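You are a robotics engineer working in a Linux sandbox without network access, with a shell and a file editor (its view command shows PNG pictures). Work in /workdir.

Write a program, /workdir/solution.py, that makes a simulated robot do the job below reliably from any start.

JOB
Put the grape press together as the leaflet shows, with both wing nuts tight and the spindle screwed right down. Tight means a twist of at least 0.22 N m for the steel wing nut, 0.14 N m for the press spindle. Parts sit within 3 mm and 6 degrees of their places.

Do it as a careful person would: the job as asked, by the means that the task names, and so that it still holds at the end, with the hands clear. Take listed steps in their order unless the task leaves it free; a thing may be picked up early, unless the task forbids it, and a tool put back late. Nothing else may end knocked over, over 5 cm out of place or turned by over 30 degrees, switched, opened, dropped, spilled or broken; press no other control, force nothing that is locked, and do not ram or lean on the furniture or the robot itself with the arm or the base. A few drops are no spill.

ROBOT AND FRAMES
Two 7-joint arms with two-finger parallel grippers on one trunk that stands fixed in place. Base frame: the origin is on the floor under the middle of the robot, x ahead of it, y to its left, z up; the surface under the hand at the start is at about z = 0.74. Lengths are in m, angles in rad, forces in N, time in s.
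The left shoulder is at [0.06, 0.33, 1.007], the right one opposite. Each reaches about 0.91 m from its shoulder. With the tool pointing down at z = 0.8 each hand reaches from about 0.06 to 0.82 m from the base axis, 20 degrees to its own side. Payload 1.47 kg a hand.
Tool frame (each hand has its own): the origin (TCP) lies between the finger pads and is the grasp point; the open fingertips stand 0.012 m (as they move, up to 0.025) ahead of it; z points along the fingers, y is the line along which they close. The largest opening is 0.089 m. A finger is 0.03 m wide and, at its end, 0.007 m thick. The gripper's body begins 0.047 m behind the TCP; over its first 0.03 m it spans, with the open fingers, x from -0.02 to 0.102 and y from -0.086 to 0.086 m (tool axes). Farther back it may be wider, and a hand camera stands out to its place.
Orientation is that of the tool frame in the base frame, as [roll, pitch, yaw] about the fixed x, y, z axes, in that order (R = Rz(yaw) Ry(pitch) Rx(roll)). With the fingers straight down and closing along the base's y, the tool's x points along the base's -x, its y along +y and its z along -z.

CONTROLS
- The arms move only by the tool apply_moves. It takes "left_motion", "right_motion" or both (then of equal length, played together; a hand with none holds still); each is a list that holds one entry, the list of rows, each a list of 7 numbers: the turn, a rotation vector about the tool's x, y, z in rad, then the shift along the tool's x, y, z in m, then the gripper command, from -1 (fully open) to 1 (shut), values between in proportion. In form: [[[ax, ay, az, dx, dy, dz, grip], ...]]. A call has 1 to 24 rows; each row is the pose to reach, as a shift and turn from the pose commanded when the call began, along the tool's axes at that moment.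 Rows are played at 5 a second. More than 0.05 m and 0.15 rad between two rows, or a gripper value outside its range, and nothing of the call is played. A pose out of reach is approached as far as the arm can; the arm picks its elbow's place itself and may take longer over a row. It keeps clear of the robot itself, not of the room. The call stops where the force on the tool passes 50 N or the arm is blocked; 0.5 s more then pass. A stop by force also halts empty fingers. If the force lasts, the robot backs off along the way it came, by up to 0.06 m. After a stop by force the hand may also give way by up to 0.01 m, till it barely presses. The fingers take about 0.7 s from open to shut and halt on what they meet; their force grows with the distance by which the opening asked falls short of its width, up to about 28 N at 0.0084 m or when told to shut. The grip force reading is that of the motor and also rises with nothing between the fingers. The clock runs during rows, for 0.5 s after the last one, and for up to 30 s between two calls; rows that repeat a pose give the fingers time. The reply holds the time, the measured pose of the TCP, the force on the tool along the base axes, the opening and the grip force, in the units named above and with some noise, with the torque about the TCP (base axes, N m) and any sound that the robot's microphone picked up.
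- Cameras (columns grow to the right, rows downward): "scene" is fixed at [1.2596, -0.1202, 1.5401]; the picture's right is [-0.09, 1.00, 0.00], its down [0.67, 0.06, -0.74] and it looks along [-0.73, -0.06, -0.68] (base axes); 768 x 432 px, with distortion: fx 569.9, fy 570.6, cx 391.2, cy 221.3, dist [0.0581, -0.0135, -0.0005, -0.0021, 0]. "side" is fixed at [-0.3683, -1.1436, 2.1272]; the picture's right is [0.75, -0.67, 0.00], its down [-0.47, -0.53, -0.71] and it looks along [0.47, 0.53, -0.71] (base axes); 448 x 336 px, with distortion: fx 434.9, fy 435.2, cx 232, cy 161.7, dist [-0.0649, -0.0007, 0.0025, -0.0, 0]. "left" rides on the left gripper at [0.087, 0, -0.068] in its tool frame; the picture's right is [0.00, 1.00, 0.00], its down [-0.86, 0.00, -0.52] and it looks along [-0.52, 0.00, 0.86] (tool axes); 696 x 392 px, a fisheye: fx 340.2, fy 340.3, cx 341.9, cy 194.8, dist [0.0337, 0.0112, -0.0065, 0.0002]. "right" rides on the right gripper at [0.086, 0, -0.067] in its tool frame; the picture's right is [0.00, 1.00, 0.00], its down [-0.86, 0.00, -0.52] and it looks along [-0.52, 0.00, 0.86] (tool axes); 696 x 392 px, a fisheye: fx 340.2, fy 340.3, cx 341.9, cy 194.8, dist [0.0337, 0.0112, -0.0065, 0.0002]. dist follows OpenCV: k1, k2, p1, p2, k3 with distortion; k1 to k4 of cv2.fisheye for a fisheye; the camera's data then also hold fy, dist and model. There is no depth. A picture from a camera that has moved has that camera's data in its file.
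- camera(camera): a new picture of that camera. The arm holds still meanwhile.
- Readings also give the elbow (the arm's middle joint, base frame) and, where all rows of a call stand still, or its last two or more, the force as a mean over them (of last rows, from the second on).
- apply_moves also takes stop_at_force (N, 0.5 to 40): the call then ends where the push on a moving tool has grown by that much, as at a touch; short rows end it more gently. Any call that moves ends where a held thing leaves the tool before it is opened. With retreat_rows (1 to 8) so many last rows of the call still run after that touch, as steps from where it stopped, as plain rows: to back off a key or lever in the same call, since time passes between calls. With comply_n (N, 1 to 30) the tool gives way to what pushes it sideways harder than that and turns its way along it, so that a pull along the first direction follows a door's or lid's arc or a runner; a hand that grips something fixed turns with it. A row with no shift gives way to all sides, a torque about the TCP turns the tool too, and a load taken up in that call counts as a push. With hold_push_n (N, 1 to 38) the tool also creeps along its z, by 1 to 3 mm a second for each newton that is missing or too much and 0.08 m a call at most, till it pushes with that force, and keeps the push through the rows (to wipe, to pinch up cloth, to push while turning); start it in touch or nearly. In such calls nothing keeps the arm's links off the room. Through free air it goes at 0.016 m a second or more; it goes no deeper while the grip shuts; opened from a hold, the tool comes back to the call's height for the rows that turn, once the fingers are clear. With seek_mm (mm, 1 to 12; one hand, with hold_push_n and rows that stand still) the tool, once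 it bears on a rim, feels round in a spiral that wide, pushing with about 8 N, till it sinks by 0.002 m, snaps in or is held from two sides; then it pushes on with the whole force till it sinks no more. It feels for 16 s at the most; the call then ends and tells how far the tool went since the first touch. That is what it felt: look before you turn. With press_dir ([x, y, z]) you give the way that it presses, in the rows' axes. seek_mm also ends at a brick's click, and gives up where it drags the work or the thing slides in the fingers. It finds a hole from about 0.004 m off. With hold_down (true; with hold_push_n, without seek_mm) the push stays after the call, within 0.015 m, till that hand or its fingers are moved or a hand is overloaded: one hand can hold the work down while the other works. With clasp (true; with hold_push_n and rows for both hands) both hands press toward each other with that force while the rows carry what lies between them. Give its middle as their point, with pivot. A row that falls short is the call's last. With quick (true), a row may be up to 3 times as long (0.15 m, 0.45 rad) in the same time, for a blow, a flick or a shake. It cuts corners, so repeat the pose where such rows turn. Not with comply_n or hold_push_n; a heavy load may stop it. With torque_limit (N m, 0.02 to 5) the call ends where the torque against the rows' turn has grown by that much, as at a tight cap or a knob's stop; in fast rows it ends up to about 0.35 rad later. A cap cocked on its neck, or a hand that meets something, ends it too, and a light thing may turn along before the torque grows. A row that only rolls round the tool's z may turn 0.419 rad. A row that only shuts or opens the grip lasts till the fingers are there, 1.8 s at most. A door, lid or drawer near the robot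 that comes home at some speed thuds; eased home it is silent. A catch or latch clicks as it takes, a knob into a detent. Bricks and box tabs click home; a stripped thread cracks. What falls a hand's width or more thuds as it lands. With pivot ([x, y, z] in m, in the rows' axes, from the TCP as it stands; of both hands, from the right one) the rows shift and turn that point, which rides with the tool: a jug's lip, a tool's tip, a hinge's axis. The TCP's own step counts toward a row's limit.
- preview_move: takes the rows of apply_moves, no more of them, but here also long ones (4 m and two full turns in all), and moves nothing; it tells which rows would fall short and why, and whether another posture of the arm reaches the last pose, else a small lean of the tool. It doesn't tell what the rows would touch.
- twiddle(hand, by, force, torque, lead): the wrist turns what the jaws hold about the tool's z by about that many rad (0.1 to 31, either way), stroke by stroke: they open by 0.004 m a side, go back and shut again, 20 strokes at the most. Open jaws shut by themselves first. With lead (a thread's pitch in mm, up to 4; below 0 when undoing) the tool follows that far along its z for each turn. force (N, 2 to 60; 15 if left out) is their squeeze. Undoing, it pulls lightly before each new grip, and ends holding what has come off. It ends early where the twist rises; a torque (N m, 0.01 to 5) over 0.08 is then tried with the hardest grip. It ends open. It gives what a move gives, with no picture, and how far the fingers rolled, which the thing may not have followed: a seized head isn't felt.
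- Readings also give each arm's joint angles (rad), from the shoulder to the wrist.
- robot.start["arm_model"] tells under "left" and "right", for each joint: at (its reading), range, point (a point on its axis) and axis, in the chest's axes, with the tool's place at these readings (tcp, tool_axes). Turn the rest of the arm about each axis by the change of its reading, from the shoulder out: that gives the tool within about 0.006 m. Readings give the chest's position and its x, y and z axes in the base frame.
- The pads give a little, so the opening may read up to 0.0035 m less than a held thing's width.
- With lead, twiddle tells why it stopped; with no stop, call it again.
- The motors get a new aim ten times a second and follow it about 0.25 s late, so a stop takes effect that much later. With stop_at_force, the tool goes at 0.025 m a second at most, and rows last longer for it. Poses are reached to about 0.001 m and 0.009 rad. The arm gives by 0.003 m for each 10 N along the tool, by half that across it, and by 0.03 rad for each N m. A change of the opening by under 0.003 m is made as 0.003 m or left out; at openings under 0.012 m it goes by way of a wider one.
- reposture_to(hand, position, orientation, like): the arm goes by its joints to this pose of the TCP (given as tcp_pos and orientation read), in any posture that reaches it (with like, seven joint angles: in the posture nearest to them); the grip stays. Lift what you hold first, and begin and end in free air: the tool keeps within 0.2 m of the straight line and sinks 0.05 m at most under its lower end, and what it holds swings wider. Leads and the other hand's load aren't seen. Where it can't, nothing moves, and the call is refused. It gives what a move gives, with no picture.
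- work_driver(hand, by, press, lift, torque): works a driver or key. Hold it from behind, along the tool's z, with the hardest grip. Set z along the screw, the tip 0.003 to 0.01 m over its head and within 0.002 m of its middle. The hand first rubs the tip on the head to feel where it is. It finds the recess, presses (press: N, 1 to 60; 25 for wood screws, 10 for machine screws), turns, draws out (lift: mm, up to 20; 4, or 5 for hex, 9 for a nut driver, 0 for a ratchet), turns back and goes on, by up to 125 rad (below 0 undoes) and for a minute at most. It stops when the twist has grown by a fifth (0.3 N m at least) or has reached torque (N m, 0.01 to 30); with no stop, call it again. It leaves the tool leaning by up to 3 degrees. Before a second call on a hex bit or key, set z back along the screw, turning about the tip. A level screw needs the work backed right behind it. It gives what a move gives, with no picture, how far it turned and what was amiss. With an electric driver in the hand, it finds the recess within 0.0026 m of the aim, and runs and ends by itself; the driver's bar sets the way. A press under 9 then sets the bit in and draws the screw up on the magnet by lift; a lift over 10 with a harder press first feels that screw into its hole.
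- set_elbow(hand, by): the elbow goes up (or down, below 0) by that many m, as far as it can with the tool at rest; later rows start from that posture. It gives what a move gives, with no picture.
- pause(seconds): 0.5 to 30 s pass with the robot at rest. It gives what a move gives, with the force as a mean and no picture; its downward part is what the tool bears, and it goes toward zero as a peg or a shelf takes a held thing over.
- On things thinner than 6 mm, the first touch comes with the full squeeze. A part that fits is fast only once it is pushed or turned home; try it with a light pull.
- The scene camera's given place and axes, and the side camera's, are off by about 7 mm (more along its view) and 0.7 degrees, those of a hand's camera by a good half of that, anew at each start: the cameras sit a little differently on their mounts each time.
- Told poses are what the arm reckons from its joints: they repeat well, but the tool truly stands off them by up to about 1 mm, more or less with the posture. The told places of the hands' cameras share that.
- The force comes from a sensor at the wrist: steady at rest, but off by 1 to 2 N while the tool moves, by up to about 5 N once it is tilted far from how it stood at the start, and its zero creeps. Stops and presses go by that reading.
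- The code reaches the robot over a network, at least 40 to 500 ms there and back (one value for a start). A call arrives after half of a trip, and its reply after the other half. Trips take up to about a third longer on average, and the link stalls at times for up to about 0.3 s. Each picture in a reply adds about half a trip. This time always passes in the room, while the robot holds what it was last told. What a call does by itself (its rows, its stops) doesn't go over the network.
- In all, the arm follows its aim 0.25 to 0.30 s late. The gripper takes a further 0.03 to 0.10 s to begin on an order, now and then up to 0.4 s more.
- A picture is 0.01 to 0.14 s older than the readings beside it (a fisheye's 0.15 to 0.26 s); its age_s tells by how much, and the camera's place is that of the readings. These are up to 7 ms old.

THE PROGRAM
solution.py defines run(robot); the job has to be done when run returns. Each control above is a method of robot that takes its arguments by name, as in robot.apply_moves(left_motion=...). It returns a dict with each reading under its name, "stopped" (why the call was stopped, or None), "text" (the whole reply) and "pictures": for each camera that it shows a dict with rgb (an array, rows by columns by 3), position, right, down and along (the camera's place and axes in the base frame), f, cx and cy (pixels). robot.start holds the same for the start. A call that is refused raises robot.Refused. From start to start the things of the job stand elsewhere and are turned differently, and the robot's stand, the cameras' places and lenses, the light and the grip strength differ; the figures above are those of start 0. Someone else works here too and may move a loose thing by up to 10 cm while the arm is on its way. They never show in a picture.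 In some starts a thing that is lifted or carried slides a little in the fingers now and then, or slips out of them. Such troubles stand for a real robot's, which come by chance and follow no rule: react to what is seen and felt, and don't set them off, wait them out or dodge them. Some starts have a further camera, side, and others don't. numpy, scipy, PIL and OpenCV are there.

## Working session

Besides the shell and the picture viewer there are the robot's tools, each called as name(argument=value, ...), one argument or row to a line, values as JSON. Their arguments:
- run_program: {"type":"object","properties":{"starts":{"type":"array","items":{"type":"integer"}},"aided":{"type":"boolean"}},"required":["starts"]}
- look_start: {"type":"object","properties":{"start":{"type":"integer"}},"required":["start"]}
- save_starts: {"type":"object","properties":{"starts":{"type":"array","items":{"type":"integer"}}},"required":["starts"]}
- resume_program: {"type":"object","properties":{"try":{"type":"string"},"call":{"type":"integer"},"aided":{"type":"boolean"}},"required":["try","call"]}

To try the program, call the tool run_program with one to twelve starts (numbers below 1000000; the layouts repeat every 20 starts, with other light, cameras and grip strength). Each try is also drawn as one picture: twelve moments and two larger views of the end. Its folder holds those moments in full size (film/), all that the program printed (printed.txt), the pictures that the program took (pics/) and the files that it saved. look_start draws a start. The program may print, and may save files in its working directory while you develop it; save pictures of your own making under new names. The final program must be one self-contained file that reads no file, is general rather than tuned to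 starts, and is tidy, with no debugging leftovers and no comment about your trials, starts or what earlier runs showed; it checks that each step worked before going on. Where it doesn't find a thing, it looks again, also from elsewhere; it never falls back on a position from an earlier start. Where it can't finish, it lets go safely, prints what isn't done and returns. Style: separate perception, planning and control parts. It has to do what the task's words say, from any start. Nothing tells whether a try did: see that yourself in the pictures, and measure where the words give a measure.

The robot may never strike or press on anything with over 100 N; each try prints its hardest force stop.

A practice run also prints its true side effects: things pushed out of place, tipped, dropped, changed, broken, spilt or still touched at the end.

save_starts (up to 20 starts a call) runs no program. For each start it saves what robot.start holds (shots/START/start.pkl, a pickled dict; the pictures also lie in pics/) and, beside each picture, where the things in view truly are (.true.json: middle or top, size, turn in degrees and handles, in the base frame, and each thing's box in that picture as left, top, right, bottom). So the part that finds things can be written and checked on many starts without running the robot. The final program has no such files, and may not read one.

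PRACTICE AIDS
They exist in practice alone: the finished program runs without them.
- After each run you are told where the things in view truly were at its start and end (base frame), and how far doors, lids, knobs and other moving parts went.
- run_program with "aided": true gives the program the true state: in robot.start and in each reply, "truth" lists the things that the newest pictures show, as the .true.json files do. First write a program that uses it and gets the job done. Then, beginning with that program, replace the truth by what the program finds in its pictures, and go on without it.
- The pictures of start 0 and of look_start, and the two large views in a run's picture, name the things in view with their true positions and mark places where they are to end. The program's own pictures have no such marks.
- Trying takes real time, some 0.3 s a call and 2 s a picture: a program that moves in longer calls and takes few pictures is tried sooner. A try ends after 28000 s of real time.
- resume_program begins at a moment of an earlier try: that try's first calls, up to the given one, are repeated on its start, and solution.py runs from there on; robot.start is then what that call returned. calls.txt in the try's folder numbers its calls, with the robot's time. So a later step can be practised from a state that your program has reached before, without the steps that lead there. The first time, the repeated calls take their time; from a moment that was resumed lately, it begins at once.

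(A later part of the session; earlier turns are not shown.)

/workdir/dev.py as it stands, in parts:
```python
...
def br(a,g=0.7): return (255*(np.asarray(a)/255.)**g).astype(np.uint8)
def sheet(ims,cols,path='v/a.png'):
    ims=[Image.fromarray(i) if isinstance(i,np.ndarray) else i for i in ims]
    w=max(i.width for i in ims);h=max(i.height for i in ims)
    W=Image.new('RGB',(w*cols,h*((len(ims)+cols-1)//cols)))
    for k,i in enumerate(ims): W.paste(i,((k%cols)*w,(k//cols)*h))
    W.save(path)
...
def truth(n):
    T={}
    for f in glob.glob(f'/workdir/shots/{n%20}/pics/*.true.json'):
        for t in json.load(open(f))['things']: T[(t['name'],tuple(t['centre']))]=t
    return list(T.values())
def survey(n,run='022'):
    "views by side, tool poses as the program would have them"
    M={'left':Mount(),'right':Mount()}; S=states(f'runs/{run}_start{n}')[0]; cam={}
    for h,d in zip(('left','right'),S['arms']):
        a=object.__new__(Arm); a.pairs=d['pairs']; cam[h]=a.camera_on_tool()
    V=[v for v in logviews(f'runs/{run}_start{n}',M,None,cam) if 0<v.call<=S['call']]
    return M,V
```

```bash
cd /workdir; cat src/p5a_arm.py src/p5b_handling.py devtail.py e2.py e7.py e8.py
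```

```text
# ======================================================================================================================
# Control: moving an arm
# ======================================================================================================================

class Trouble(Exception):
    """A step did not go as planned."""


class Arm:
    """One arm with its hand and camera. aim is the commanded pose of the tool, tool the measured one."""

    def __init__(self, robot, side):
        start = robot.start
        self.robot, self.side = robot, side
        self.kinematics = Kinematics(start["arm_model"][side], pose(start["chest position"], np.array(start["chest axes"]).T))
        self.mount = Mount()
        self.asked_opening = FULL_OPENING
        self.bias, self.pairs = np.zeros(3), []
        self.note(start)
        self.aim = self.tool

    def note(self, reply):
        side = self.side
        self.reading = pose(reply[side + "_tcp_pos"], Rotation.from_euler("xyz", reply[side + "_orientation"]).as_matrix())
        self.tool = pose(self.bias) @ self.reading
        self.joints = np.array(reply[side + "_joint angles"], float)
        self.opening = float(reply[side + "_width"])
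        self.force = np.array(reply.get(side + "_mean force", reply[side + "_wrist_force"]), float)
        self.torque = np.array(reply[side + "_ft_torque"], float)
        self.stopped = reply["stopped"]
        self.short = any(key.startswith(side + " hand out of reach") for key in reply)
        self.reply = reply

    def play(self, poses, **options):
        """Runs the tool through the poses. Tells whether it got to the end."""
        poses, grip = list(poses), np.clip(1 - 2 * self.asked_opening / FULL_OPENING, -1, 1)
        while poses:
            rows, back = [], inverse(self.aim)
            for step in (back @ entry for entry in poses[:24]):
                rotation = rotation_vector(step)
                if rows and np.linalg.norm(rotation) > 2.9:
                    break
                rows.append([float(value) for value in (*rotation, *step[:3, 3], grip)])
            self.note(self.robot.apply_moves(**{self.side + "_motion": [rows]}, **options))
            if self.stopped or self.short:
                self.aim = self.tool
                return False
            self.aim, poses = poses[len(rows) - 1], poses[len(rows):]
        return True

    def set_opening(self, opening):
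        self.asked_opening = opening
        self.play([self.aim] * 2)

    def reposture(self, goal):
        """Goes to the pose by the joints, into the posture with the elbow up."""
        joints = self.kinematics.solve(goal)
        self.note(self.robot.reposture_to(hand=self.side, position=[float(value) for value in goal[:3, 3]], like=joints.tolist(),
                                          orientation=Rotation.from_matrix(goal[:3, :3]).as_euler("xyz").tolist()))
        self.aim = self.tool

    def look(self):
        """Takes a picture. The camera's place is the finest reading of the tool's pose, so aim is set by it."""
        picture = self.robot.camera(camera=self.side)["pictures"][self.side]
        told = told_place(picture)
        self.pairs.append((self.reading, told))
        self.aim = self.tool = told @ inverse(self.camera_on_tool())
        return View(picture, self.mount, self.tool, placed(finger_screens(self.opening), self.tool))

    def camera_on_tool(self):
        """The camera's told place in the tool's frame, set apart from the steady bias of the tool's readings."""
        slopes = np.concatenate([np.c_[tool[:3, :3], np.eye(3)] for tool, _ in self.pairs] + [np.eye(6)[3:] * 0.5])
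        offsets = np.concatenate([(camera - tool)[:3, 3] for tool, camera in self.pairs] + [np.zeros(3)])
        place, self.bias = np.linalg.lstsq(slopes, offsets, rcond=None)[0].reshape(2, 3)
        return pose(place, Rotation.from_matrix([tool[:3, :3].T @ camera[:3, :3] for tool, camera in self.pairs]).mean().as_matrix())


# ======================================================================================================================
# Control: taking, carrying and setting down
# ======================================================================================================================

TOUCH = 5.0                 # the force at which a guarded move stops
ON_TABLE = (0.004, 0.004, 0.0003, 0, 0, 0.08)
IN_FINGERS = (0.0003, 0.00002, 0.0003, 0.001, 0.004, 0.001)


def note(*words):
    pass


class Hands:
    """Both arms at work on the things of the scene."""

    def __init__(self, arms, scene):
        self.arms, self.scene = arms, scene
        self.planner = Planner(arms, scene)
        self.busy = None

    @staticmethod
    def parking(arm):
        return facing((0.4, math.copysign(0.55, arm.kinematics.shoulder[1]), 1.08), math.pi)

    def travel(self, arm, goal, load=None, held=None):
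        if self.busy not in (None, arm):
            self.busy.asked_opening = FULL_OPENING
            self.busy.play(self.planner.way(self.busy, self.parking(self.busy)))
        self.busy = arm
        if not arm.play(self.planner.way(arm, goal, load, held) + [goal] * 2):
            raise Trouble("the %s arm did not get through" % arm.side)

    def over(self, arm, tool, rise):
        return arm.kinematics.drawn_in(shift(z=rise) @ tool)

    def take(self, move):
        """Looks at the thing from over it, grips it and lifts it a little. Gives its pose in the tool's frame."""
        arm, thing, grip = move.arm, move.thing, move.grip
        arm.asked_opening = grip.opening
        self.travel(arm, self.over(arm, thing.frame @ move.turn @ grip.tool, HOVER))
        frame, support = self.scene.refine(thing, [arm.look()], ON_TABLE)
        note("take", thing.kind.name, arm.side, "moved", 1000 * (frame - thing.frame)[:3, 3], "support %.2f" % support)
        thing.frame = frame
        tool = thing.frame @ move.turn @ grip.tool
        arm.play(between(arm.aim, shift(z=0.028) @ tool))
        if not arm.play(between(arm.aim, tool, 0.005) + [tool], stop_at_force=TOUCH):
            raise Trouble("the fingers met something over the " + thing.kind.name)
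        arm.set_opening(0.0)
        note("  width %.4f" % arm.opening, "force", arm.force)
        if not -0.004 < arm.opening - grip.width < 0.002:
            raise Trouble("the fingers missed the " + thing.kind.name)
        arm.play([shift(z=0.028) @ tool] * 2)
        note("  lifted %.4f" % arm.opening, "force", arm.force, arm.torque)
        return inverse(grip.tool)

    def check_hold(self, arm, view, kind, held):
        """The pose of the held thing in the tool's frame, as the view shows it."""
        body = Body(placed(kind.solids, held), np.eye(4), IN_FINGERS, in_hand=True, step=0.001)
        fit([(body, view)], (6, 4, 3, 2, 1.5))
        note("  in hand", 1000 * body.frame[:3, 3], rotation_vector(body.frame), "support %.2f" % body.support, body.count)
        return body.frame @ held

    def bring(self, move, held, rise):
        """Carries the thing over its goal and looks at both. Gives the tool's pose that puts it there."""
        arm, thing, base = move.arm, move.thing, self.scene.base
        goal = move.goal if move.final or move.goal[2, 2] < 0.9 else move.goal @ move.grip.cant
        self.travel(arm, self.over(arm, goal @ inverse(held), rise), thing, held)
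        view = arm.look()
        held = self.check_hold(arm, view, thing.kind, held)
        thing.frame = arm.tool @ held
        if move.final:
            frame, support = self.scene.refine(base, [view], (0.002, 0.002, 0.0003, 0, 0, 0.005), (3, 2, 1.5, 1))
            note("  base moved", 1000 * (frame - base.frame)[:3, 3], "support %.2f" % support)
            goal = frame @ inverse(base.frame) @ goal
        return goal @ inverse(held)

    def lower(self, arm, tool, mouth):
        """Goes down to the pose, slowly from mouth above it. Gives how far above it the hand came to rest."""
        near = shift(z=mouth + 0.003) @ tool
        arm.play(between(arm.aim, self.over(arm, near, 0.008)) + [near], stop_at_force=TOUCH) and arm.play(
            between(near, tool, 0.0025) + [tool], stop_at_force=TOUCH)
        note("  lowered", 1000 * (arm.tool - tool)[:3, 3], arm.force, arm.stopped)
        return arm.tool[2, 3] - tool[2, 3]

    def let_go(self, arm, opening, rise=0.028):
        arm.set_opening(opening)
        arm.play([shift(z=rise) @ arm.aim])


# ---- dev only ----
import pickle as _pickle, time as _time, base64 as _b64, zlib as _zlib
np.set_printoptions(precision=3, suppress=True, linewidth=160)
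STATE = None
_log = open('notes.txt', 'w')
def note(*w): print(*w, file=_log); _log.flush()
class Logged:
    def __init__(s, robot):
        s.r = robot; s.Refused = robot.Refused; s.start = dict(robot.start); s.f = open('log.pkl', 'wb'); s.n = 0; s.t0 = _time.time()
        if STATE:
            s.n = STATE['call']
            for k, v in STATE['start'].items(): s.start.setdefault(k, v)
        s.dump('start', {}, s.start)
    def dump(s, name, kw, rep):
        rep = dict(rep)
        rep['pictures'] = {c: {k: v for k, v in p.items() if k != 'rgb'} for c, p in rep.get('pictures', {}).items()}
        rep['real'] = _time.time() - s.t0; rep['call'] = s.n
        _pickle.dump((name, kw, rep), s.f); s.f.flush()
    def __getattr__(s, name):
        def call(**kw):
            s.n += 1
            try: rep = getattr(s.r, name)(**kw)
            except s.Refused as e:
                s.dump(name, kw, {'refused': str(e)}); note('REFUSED', name, e); raise
            s.dump(name, kw, rep)
            odd = {k: v for k, v in rep.items() if k not in s.start and not any(w in k for w in ('joints allow', 'mean force', 'stops so far', 'taken', 'truth', 'every row', 'stopped in'))}
            if odd or rep.get('stopped'): note('  [%d] %s %s %s' % (s.n, name, (rep.get('stopped') or '')[:70], odd or ''))
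            return rep
        return call
_KINDS = {k.name: k for k in list(globals().values()) if isinstance(k, Kind)}
_states = open('states.pkl', 'wb')
def _plain(x):
    if isinstance(x, np.ndarray): return ('nd', x.tolist())
    if isinstance(x, (list, tuple)): return [_plain(v) for v in x]
    if isinstance(x, dict): return {k: _plain(v) for k, v in x.items()}
    return x
def _unplain(x):
    if isinstance(x, tuple): return np.array(x[1])
    if isinstance(x, list): return [_unplain(v) for v in x]
    if isinstance(x, dict): return {k: _unplain(v) for k, v in x.items()}
    return x
def snapshot(h):
    r = h.arms[0].robot
    _pickle.dump(_plain(dict(call=r.n, start={k: v for k, v in r.start.items() if k != 'pictures' and k != 'truth'}, ground=h.scene.ground,
        things=[(t.kind.name, t.frame, t.fitted) for t in h.scene.things], busy=h.busy and h.busy.side,
        arms=[dict(error=a.mount.error, pairs=a.pairs, bias=a.bias, asked=a.asked_opening, aim=a.aim) for a in h.arms])), _states); _states.flush()
def restore(h):
    S = _unplain(STATE); h.scene.things = []; h.scene.ground = S['ground'].astype(np.float32)
    for n, f, done in S['things']: t = Thing(_KINDS[n], f); t.fitted = done; h.scene.things.append(t)
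    for a, d in zip(h.arms, S['arms']):
        a.mount.error, a.pairs, a.bias, a.asked_opening, a.aim = d['error'], d['pairs'], d['bias'], d['asked'], d['aim']; a.tool = pose(a.bias) @ a.reading
        if a.side == S['busy']: h.busy = a
    for a in h.arms:
        if np.linalg.norm((a.aim - a.tool)[:3, 3]) > 0.004: print('DIVERGED', a.side, (a.aim - a.tool)[:3, 3]); a.aim = a.tool
def setup(robot):
    robot = Logged(robot)
    arms = [Arm(robot, s) for s in ('left', 'right')]
    h = Hands(arms, scene0())
    if STATE: restore(h); return h
    for a, e in zip(arms, CAL): a.mount.error = np.array(e)
    for a in arms:
        a.reposture(h.parking(a)); a.look()
        for hd in (1.3, -1.3): h.travel(a, facing(h.parking(a)[:3, 3], hd)); a.look()
    return h
def place(h, things, goal, rise, mouth, over=0.0):
    kind = things[0].kind; t = _time.time()
    m = h.planner.next_move(things, goal, kind.grips); a = m.arm
    note('plan', m.arm.side, kind.grips.index(m.grip), m.final, round(m.cost, 2), 'cpu %.1f' % (_time.time() - t), 't', m.arm.reply['time'], 'call', m.arm.robot.n)
    held = h.take(m); tool = h.bring(m, held, rise); gap = h.lower(m.arm, shift(z=-over) @ tool, mouth + over)
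    if gap > 0.006:
        t0 = a.reply['time']; a.play([a.aim] * 2, hold_push_n=5, seek_mm=2, press_dir=(-a.aim[2, :3]).tolist()); a.aim = a.tool
        note('  seek', 1000 * (a.tool - tool)[:3, 3], a.force, a.reply['time'] - t0)
    h.let_go(m.arm, m.grip.opening); m.thing.frame = m.goal; m.thing.fitted = m.final; snapshot(h)
    return m
def upto_yoke(h):
    sc = h.scene; B = sc.base.frame
    for sd in (1, -1): place(h, sc.loose(COLLAR), B @ shift(0, sd * POST_Y, POST_SHOULDER), 0.078, 0.0625, 0.001)
    place(h, sc.loose(YOKE), B @ shift(z=0.14) @ turn(Z, math.pi / 2), 0.048, 0.0325, 0.001)
def upright(h, goal):
    m = h.planner.next_move(h.scene.loose(NUT), goal, NUT.grips[:1]); a = m.arm
    held = h.take(m); tool = h.bring(m, held, 0.03); h.lower(a, tool, 0.004)
    a.set_opening(m.grip.opening); a.play([a.aim @ shift(z=-0.04)]); m.thing.frame = m.goal; return m.thing
def strokes(h, a, B, held, tool, grip, seat, want, wide):
    st = lambda w: note(w, 'foot', 1000 * (inverse(B) @ a.tool @ held)[:3, 3], 'F', a.force, 'T', a.torque, 'w', a.opening, 'j7 %.2f' % a.joints[6], 't', a.reply['time'], a.stopped and a.stopped[:60])
    st('start')
    for i in range(30):
        start = a.aim; left = (inverse(B) @ a.tool @ held)[2, 3] - seat; n = 8 if left > 0.003 else 24
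        done = not a.play([start @ turn(Z, math.pi * k / n) for k in range(1, n + 1)], torque_limit=0.1); st('turn %d' % i)
        if done: break
        z = a.tool[2, 3]; a.set_opening(wide); a.play([a.aim @ turn(Z, -math.pi * k / 8) for k in range(1, 9)])
        a.asked_opening = grip.opening; a.play([shift(z=z - a.aim[2, 3]) @ a.aim] * 2); a.set_opening(0); st('   shut')
    note(a.reply['text'][-900:])
    for i in range(25):
        a.play([a.aim @ turn(Z, 0.03)] * 3); st('  more')
        if abs(a.torque[2]) > want: break
    a.look(); h.let_go(a, wide, 0.04); a.look()
def centred(a, tool):
    j = a.kinematics.solve(tool); return tool @ turn(Z, -math.pi / 2 - j[6])
def run(robot):
    h = setup(robot); sc = h.scene; B = sc.base.frame; L, R = h.arms
    goal = B @ shift(0, -POST_Y, 0.1725); upto_yoke(h); nut = upright(h, goal)
    m = h.planner.next_move([nut], goal, NUT.grips[:1]); a = m.arm
    m.goal = centred(a, m.goal @ m.grip.tool) @ inverse(m.grip.tool)
    held = h.take(m); tool = h.bring(m, held, 0.02); held = inverse(a.tool) @ nut.frame
    h.lower(a, shift(z=-0.011) @ tool, 0.011)
    strokes(h, a, B, held, tool, m.grip, 0.156, 0.3, 0.06); nut.frame = shift(z=-0.0165) @ m.goal; nut.fitted = True
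    goal = B @ shift(z=0.125); sp = sc.of(SPINDLE)[0]
    for i in range(3):
        m = h.planner.next_move([sp], goal, SPINDLE.grips[:2]); a = m.arm; note('plan', SPINDLE.grips.index(m.grip), m.final)
        held = h.take(m); tool = h.bring(m, held, 0.05 if m.final else 0.03); h.lower(a, tool, 0.04 if m.final else 0.005); a.look()
        a.set_opening(m.grip.opening); a.look(); a.play([a.aim @ shift(z=-0.04)]); sp.frame = m.goal
        if m.final: break
    g = HANDLE_GRIP; a.asked_opening = 0.06; T = sp.frame @ g.tool; h.travel(a, shift(z=0.04) @ T); v = a.look()
    sp.frame, s = sc.refine(sp, [v], (0.0005, 0.0005, 0.01, 0.01, 0.01, 0.3), (16, 10, 6, 4, 3, 2)); note('spindle', (inverse(B) @ sp.frame)[:3], s)
    snapshot(h)
    T = B @ shift(z=(inverse(B) @ sp.frame)[2, 3]) @ turn(Z, yaw_of(inverse(B) @ sp.frame)) @ g.tool
    T = min((T, T @ turn(Z, math.pi)), key=lambda t: abs(a.kinematics.solve(t)[6] + 1.2))
    h.travel(a, shift(z=0.03) @ T); a.asked_opening = g.opening; a.play(between(a.aim, T, 0.005), stop_at_force=5); a.set_opening(0)
    a.play(between(a.aim, shift(z=-0.015) @ T, 0.002), stop_at_force=3)
    strokes(h, a, B, inverse(g.tool), T, g, 0.1037, 0.2, 0.064)
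def run(robot):
    robot = Logged(robot); arms = [Arm(robot, s) for s in ('left', 'right')]; h = Hands(arms, Scene())
    for a in arms: a.reposture(h.parking(a))
    for a, ys in zip(arms, ((0.42, 0.2, -0.02), (-0.54, -0.32, -0.1))):
        first = math.pi / 2 if a.side == 'right' else 3 * math.pi / 2
        for i, (hd, x) in enumerate(((first, 0.56), (math.pi, 0.62), (2 * math.pi - first, 0.56))):
            for y in ys[::(-1) ** i]:
                T = h.planner.viewpoint(a.kinematics, np.array([x, y, TABLE]), 0.39, hd)
                T = a.kinematics.drawn_in(shift(z=max(0, 0.28 - lowest(T, hand_boxes(FULL_OPENING, 0.012)))) @ T)
                h.travel(a, T); a.look(); note(a.side, T[:3, 3], T[:3, 2], a.joints, a.reply['time'])
    snapshot(h)
```

```bash
cd /workdir; cat dev.py t13.py s0.py fake.py last.sh e3.py
```

```text
"""dev helpers: loads the src parts into this namespace"""
import glob, json, pickle, os, sys, time
from PIL import Image, ImageDraw
for _f in sorted(glob.glob('/workdir/src/p*.py')):
    exec(compile(open(_f).read(), _f, 'exec'))
np.set_printoptions(precision=4, suppress=True, linewidth=160)
def br(a,g=0.7): return (255*(np.asarray(a)/255.)**g).astype(np.uint8)
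def sheet(ims,cols,path='v/a.png'):
    ims=[Image.fromarray(i) if isinstance(i,np.ndarray) else i for i in ims]
    w=max(i.width for i in ims);h=max(i.height for i in ims)
    W=Image.new('RGB',(w*cols,h*((len(ims)+cols-1)//cols)))
    for k,i in enumerate(ims): W.paste(i,((k%cols)*w,(k//cols)*h))
    W.save(path)
def picture(path):
    path=path.replace('.png','').replace('.json','')
    d=json.load(open(path+'.json')); d['rgb']=np.array(Image.open(path+'.png').convert('RGB')); return d
def draw(view,bodies,k=3,size=None,g=0.7,pad=12,dots=True):
    uv=[view.project(carry(b.seen_frame(view),b.outline(view)[0])) for b in bodies]
    allp=np.concatenate(uv)
    if len(allp)==0: allp=np.array([[0,0],[695,391]])
    lo=(allp.min(0)-pad).astype(int); hi=(allp.max(0)+pad).astype(int)
    if size:
        c=(lo+hi)/2; h=int(max(hi-lo)/2); lo=(c-h).astype(int); hi=lo+2*h; k=size/(2*h)
    im=Image.fromarray(br(view.rgb,g)).crop((*lo,*hi)); im=im.resize((int(round(im.width*k)),int(round(im.height*k))),Image.BICUBIC); d=ImageDraw.Draw(im)
    if dots:
      for i,p in enumerate(uv):
        for u,v in (p-lo+0.5)*k: d.rectangle((u-0.5,v-0.5,u+0.5,v+0.5),fill=[(0,255,0),(0,255,255),(255,255,0),(255,0,255)][i%4])
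    return im
def energy(solids,frames_views,step=0.0015):
    "sum of edge contrast on the model's outline"
    tot=0;n=0
    for frame,v in frames_views:
        b=Body(solids,frame,np.ones(6),step=step); P,T=b.outline(v)
        if not len(P): continue
        P=carry(frame,P);T=T@frame[:3,:3].T
        a=v.project(P); nn=unit(v.project(P+1e-4*T)-a)[:,::-1]*(1,-1)
        ch=(v.read(v.tone,(a+nn*0.7)[None])-v.read(v.tone,(a-nn*0.7)[None]))[0]
        m=ch.mean(-1); c=np.sqrt(m**2+3*np.sum((ch-m[:,None])**2,-1))
        tot+=np.sum(c/(c+0.3)); n+=len(c)
    return tot/max(n,1)
def tune(make,dims,frames_views,span=0.002,rounds=2,keys=None):
    "coordinate search of dimensions"
    dims=dict(dims)
    for r in range(rounds):
        for k in keys or dims:
            xs=dims[k]+np.linspace(-span,span,9)/(1+2*r)
            e=np.array([energy(make(**{**dims,k:x}),frames_views) for x in xs]); i=int(e.argmax())
            x=xs[i]
            if 0<i<8: x+=(xs[1]-xs[0])*0.5*(e[i-1]-e[i+1])/(e[i-1]-2*e[i]+e[i+1])
            dims[k]=round(float(x),5)
    return dims
def readlog(run):
    out=[]; f=open(f'{run}/log.pkl','rb')
    while True:
        try: out.append(pickle.load(f))
        except EOFError: break
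    files=sorted(glob.glob(f'{run}/pics/*.png'),key=lambda p:int(os.path.basename(p).split('_')[0]))
    by={}
    for p in files: by.setdefault(p.split('_')[-1][:-4],[]).append(p)
    for name,kw,rep in out:
        for c,p in rep.get('pictures',{}).items(): p['file']=by[c].pop(0) if by.get(c) else None
    return out
def logviews(run,mounts=None,sel=None):
    "list of (call index, side, View)"
    mounts=mounts or {'left':Mount(),'right':Mount()}; out=[]; last=None
    for i,(name,kw,rep) in enumerate(readlog(run)):
        if 'left_tcp_pos' in rep: last=rep
        for c,p in rep.get('pictures',{}).items():
            if c in mounts and (sel is None or i in sel):
                p=dict(p); p['rgb']=np.array(Image.open(p['file']).convert('RGB'))
                tool=pose(last[c+'_tcp_pos'],Rotation.from_euler('xyz',last[c+'_orientation']).as_matrix())
                v=View(p,mounts[c],tool,placed(finger_screens(last[c+'_width']),tool)); v.opening=last[c+'_width']; v.call=i; v.side=c; out.append(v)
    return out
def logviews(run,mounts=None,sel=None,cam=None):
    "Views of a run; view.tool from the camera's place"
    mounts=mounts or {'left':Mount(),'right':Mount()}; out=[]; last=None
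    L=readlog(run)
    files=sorted(glob.glob(f'{run}/pics/*.png'),key=lambda p:int(os.path.basename(p).split('_')[0]))
    for c in ('left','right'):
        ps=[r['pictures'][c] for n,k,r in L if c in r.get('pictures',{})]; fs=[f for f in files if f.endswith(c+'.png')]
        for p,f in zip(ps[::-1],fs[::-1]): p['file']=f
    for i,(name,kw,rep) in enumerate(L):
        if 'left_tcp_pos' in rep: last=rep
        for c,p in rep.get('pictures',{}).items():
            call=rep.get('call',i)
            if c in mounts and (sel is None or call in sel) and p.get('file'):
                p=dict(p); p['rgb']=np.array(Image.open(p['file']).convert('RGB'))
                tool=pose(last[c+'_tcp_pos'],Rotation.from_euler('xyz',last[c+'_orientation']).as_matrix())
                v=View(p,mounts[c],tool,[]); v.reading=tool
                if cam: v.tool=v.told@inverse(cam[c])
                v.screens=placed(finger_screens(last[c+'_width']),v.tool); v.opening=last[c+'_width']; v.call=call; v.side=c; out.append(v)
    return out
def states(run):
    f=open(f'{run}/states.pkl','rb'); st=[]
    def un(x):
        if isinstance(x,tuple): return np.array(x[1])
        if isinstance(x,list): return [un(v) for v in x]
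        if isinstance(x,dict): return {k:un(v) for k,v in x.items()}
        return x
    while True:
        try: st.append(un(pickle.load(f)))
        except EOFError: return st
KINDS={k.name:k for k in list(globals().values()) if isinstance(k,Kind)}
def loadrun(run,sel=None,state=-1):
    "scene and views, calibrated as in the run's state"
    S=states(run)[state]; M={};cam={}
    for h,d in zip(('left','right'),S['arms']):
        M[h]=Mount(); M[h].error=d['error']; a=object.__new__(Arm); a.pairs=d['pairs']; cam[h]=a.camera_on_tool()
    sc=Scene(); sc.ground=S['ground'].astype(np.float32)
    for n,f,done in S['things']: t=Thing(KINDS[n],f); t.fitted=done; sc.things.append(t)
    return sc,logviews(run,M,sel,cam)
def truth(n):
    T={}
    for f in glob.glob(f'/workdir/shots/{n%20}/pics/*.true.json'):
        for t in json.load(open(f))['things']: T[(t['name'],tuple(t['centre']))]=t
    return list(T.values())
def survey(n,run='022'):
    "views by side, tool poses as the program would have them"
    M={'left':Mount(),'right':Mount()}; S=states(f'runs/{run}_start{n}')[0]; cam={}
    for h,d in zip(('left','right'),S['arms']):
        a=object.__new__(Arm); a.pairs=d['pairs']; cam[h]=a.camera_on_tool()
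    V=[v for v in logviews(f'runs/{run}_start{n}',M,None,cam) if 0<v.call<=S['call']]
    return M,V
from dev import *
for n in map(int,sys.argv[1:]):
    M,V=survey(n); t=time.time(); C=[Clues(v,[]) for v in V]; t1=time.time()
    out=[]
    for x in np.arange(0.36,0.85,0.16):
        for y in np.arange(-0.56,0.5,0.16):
            pts=np.array([(x+a,y+b,TABLE+0.02) for a in (-.08,0,.08) for b in (-.08,0,.08)])
            cs=best_clues(C,pts,4)
            if max(c.sample(np.array([(x+a,y+b,TABLE+0.02) for a in np.linspace(-.08,.08,9) for b in np.linspace(-.08,.08,9)]),1)[:,BINS+RED].mean() for c in cs)<10: continue
            out+=match(BASE,cs,(x,y),0.08,0.006,[turned(Z*a) for a in np.arange(0,2*math.pi,0.08)])
    out.sort(key=lambda e:-e[0]); b=out[0][1]
    other=[e for e in out if apart(e[1],b)>0.03][:1]; flip=[e for e in out if abs(wrap(yaw_of(e[1])-yaw_of(b)))>0.4][:1]
    print(n,'%.1f %.1f'%(t1-t,time.time()-t1),[(round(s,2),f[:2,3].round(3),round(yaw_of(f),2)) for s,f in out[:1]+other+flip])
def scene0():
    sc = Scene(); at = lambda x, y, yaw=0, z=0: shift(x, y, TABLE + z) @ turn(Z, yaw)
    add = lambda k, f: sc.things.append(Thing(k, f))
    add(BASE, at(0.5753, -0.2003, 0))
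    for f in (at(0.5132, -0.4363, math.radians(-103)), at(0.4187, 0.063, math.radians(-86))):
        add(RACK, f)
        for x in (-0.048, 0, 0.048):
            for y in (-0.03, 0.03): add(STAVE, f @ shift(x, y, 0.014))
    add(PLATE, at(0.593, 0.241)); add(HOOP, at(0.618, 0.059)); add(YOKE, at(0.391, -0.185, math.radians(-91)))
    add(COLLAR, at(0.767, -0.475)); add(COLLAR, at(0.571, -0.611)); add(STAND, at(0.725, -0.585, -0.17))
    add(NUT, at(0.6289, -0.4446, 2.392) @ lying(0.0077)); add(NUT, at(0.7007, -0.3818, -3.077) @ lying(0.0077))
    F = np.array([[.9994,.0098,.0332,.6861],[.0344,-.3891,-.9206,-.5602],[.0039,.9212,-.3892,.7852],[0,0,0,1]]); F[:3,:3] = Rotation.from_matrix(F[:3,:3]).as_matrix()
    add(SPINDLE, F); add(LEAFLET, at(0.777, -0.1725, -0.186))
    sc.note_ground(); return sc
CAL = [[-0.0010108668365818622, 0.0042985769930354535, -0.0038604108387268275, 0.0014512358647596757, 0.011340526652997644, -0.007513822779815655], [-0.0006190875927117269, 0.002885751050508444, -0.010660633184910404, 0.0011549089406312763, -0.0066472130358814765, -0.0017910775950012881]]
"""a kinematic stand-in for the robot, to catch slips in the code"""
import pickle, numpy as np, copy
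from scipy.spatial.transform import Rotation
class Fake:
    class Refused(Exception): pass
    def __init__(s, n=0, widths=None):
        s.start = pickle.load(open(f'/workdir/shots/{n}/start.pkl','rb')); s.st = {k: v for k, v in s.start.items()}; s.st['stopped'] = None; s.start['stopped'] = None; s.w = {}
    def rep(s): r = dict(s.st); r['pictures'] = {}; return r
    def apply_moves(s, **kw):
        for h in ('left', 'right'):
            if h + '_motion' in kw:
                rows = np.array(kw[h + '_motion'][0]); assert len(rows) <= 24
                R = Rotation.from_rotvec(np.r_[np.zeros((1, 3)), rows[:, :3]])
                assert np.linalg.norm(np.diff(np.r_[np.zeros((1, 3)), rows[:, 3:6]], axis=0), axis=1).max() <= 0.05
                assert (R[:-1].inv() * R[1:]).magnitude().max() <= 0.42
                R0 = Rotation.from_euler('xyz', s.st[h + '_orientation'])
                s.st[h + '_tcp_pos'] = (s.st[h + '_tcp_pos'] + R0.apply(rows[-1, 3:6])).tolist(); s.st[h + '_orientation'] = (R0 * R[-1]).as_euler('xyz').tolist()
                w = (1 - rows[-1, 6]) / 2 * 0.0888
                if w > 0.001: s.w[h] = w
                s.st[h + '_width'] = w if w > 0.001 else s.w[h] - 0.01; s.st['time'] += 0.2 * len(rows) + 0.5
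        return s.rep()
    def reposture_to(s, hand, position, orientation, like): s.st[hand + '_tcp_pos'] = position; s.st[hand + '_orientation'] = orientation; return s.rep()
    def camera(s, camera):
        p = dict(s.start['pictures'][camera]); p['rgb'] = p['rgb'] * 0 + 100; R = Rotation.from_euler('xyz', s.st[camera + '_orientation'])
        p['position'] = s.st[camera + '_tcp_pos'] + R.apply([0.087, 0, -0.068])
        for k, v in (('right', (0, 1, 0)), ('down', (-.856, 0, -.5165)), ('along', (-.5165, 0, .856))): p[k] = R.apply(v)
        return {'pictures': {camera: p}}
    def __getattr__(s, n): return lambda **kw: s.rep()
if __name__ == '__main__':
    import os, sys; sys.path.insert(0, '/workdir'); import solution; os.chdir('/tmp'); solution.run(Fake(int(sys.argv[1]) if len(sys.argv) > 1 else 0))
#!/bin/bash
# last.sh: notes of the newest run; picture indices as arguments make v/a.png
cd /workdir; date; R=$(ls -d runs/* | tail -1); cat $R/notes.txt | cut -c1-${W:-150}
python3 - "$R" "$@" <<'PY'
from dev import *
f=sorted(glob.glob(sys.argv[1]+'/pics/*.png'),key=lambda p:int(os.path.basename(p).split('_')[0])); print(len(f),'pictures')
ix=[int(a) for a in sys.argv[2:] if -len(f)<=int(a)<len(f)]
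if ix: sheet([br(picture(f[i])['rgb']) for i in ix],2)
PY
def run(robot):
    h = setup(robot); sc = h.scene; B = sc.base.frame
    place(h, sc.loose(PLATE), B @ shift(z=BASE_FLOOR), 0.04, 0.019, 0.001)
    for k in (0, 11, 1, 10, 2, 9, 3, 8, 4, 7, 5, 6):
        place(h, sc.loose(STAVE), B @ turn(Z, math.radians(15 + 30 * k)) @ shift(POCKET_RADIUS, 0, BASE_FLOOR) @ turn(Z, math.pi / 2), 0.1, 0.019, 0.001)
```

View /workdir/start0/pics/000_scene.png

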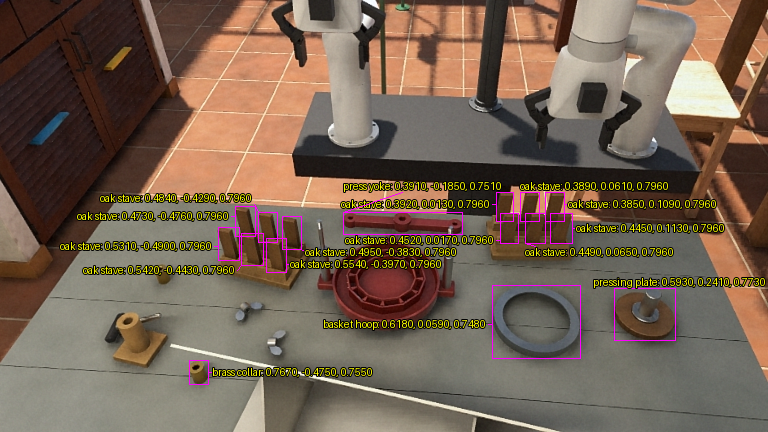

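```bash
cd /workdir; python3 - <<'E'
from dev import *
M,V=survey(3)
sheet([Image.fromarray(br(v.rgb)).resize((464,261)) for v in V],3)
print(truth(3)[0], len(truth(3)))
E
```

```text
{'name': 'oak stave', 'centre': [0.417, 0.081, 0.796], 'size': [0.024, 0.01, 0.085], 'yaw': -90.0, 'tilt': 0, 'foot_top_z': [0.754, 0.839], 'box': [358, 104, 387, 133]} 16
```

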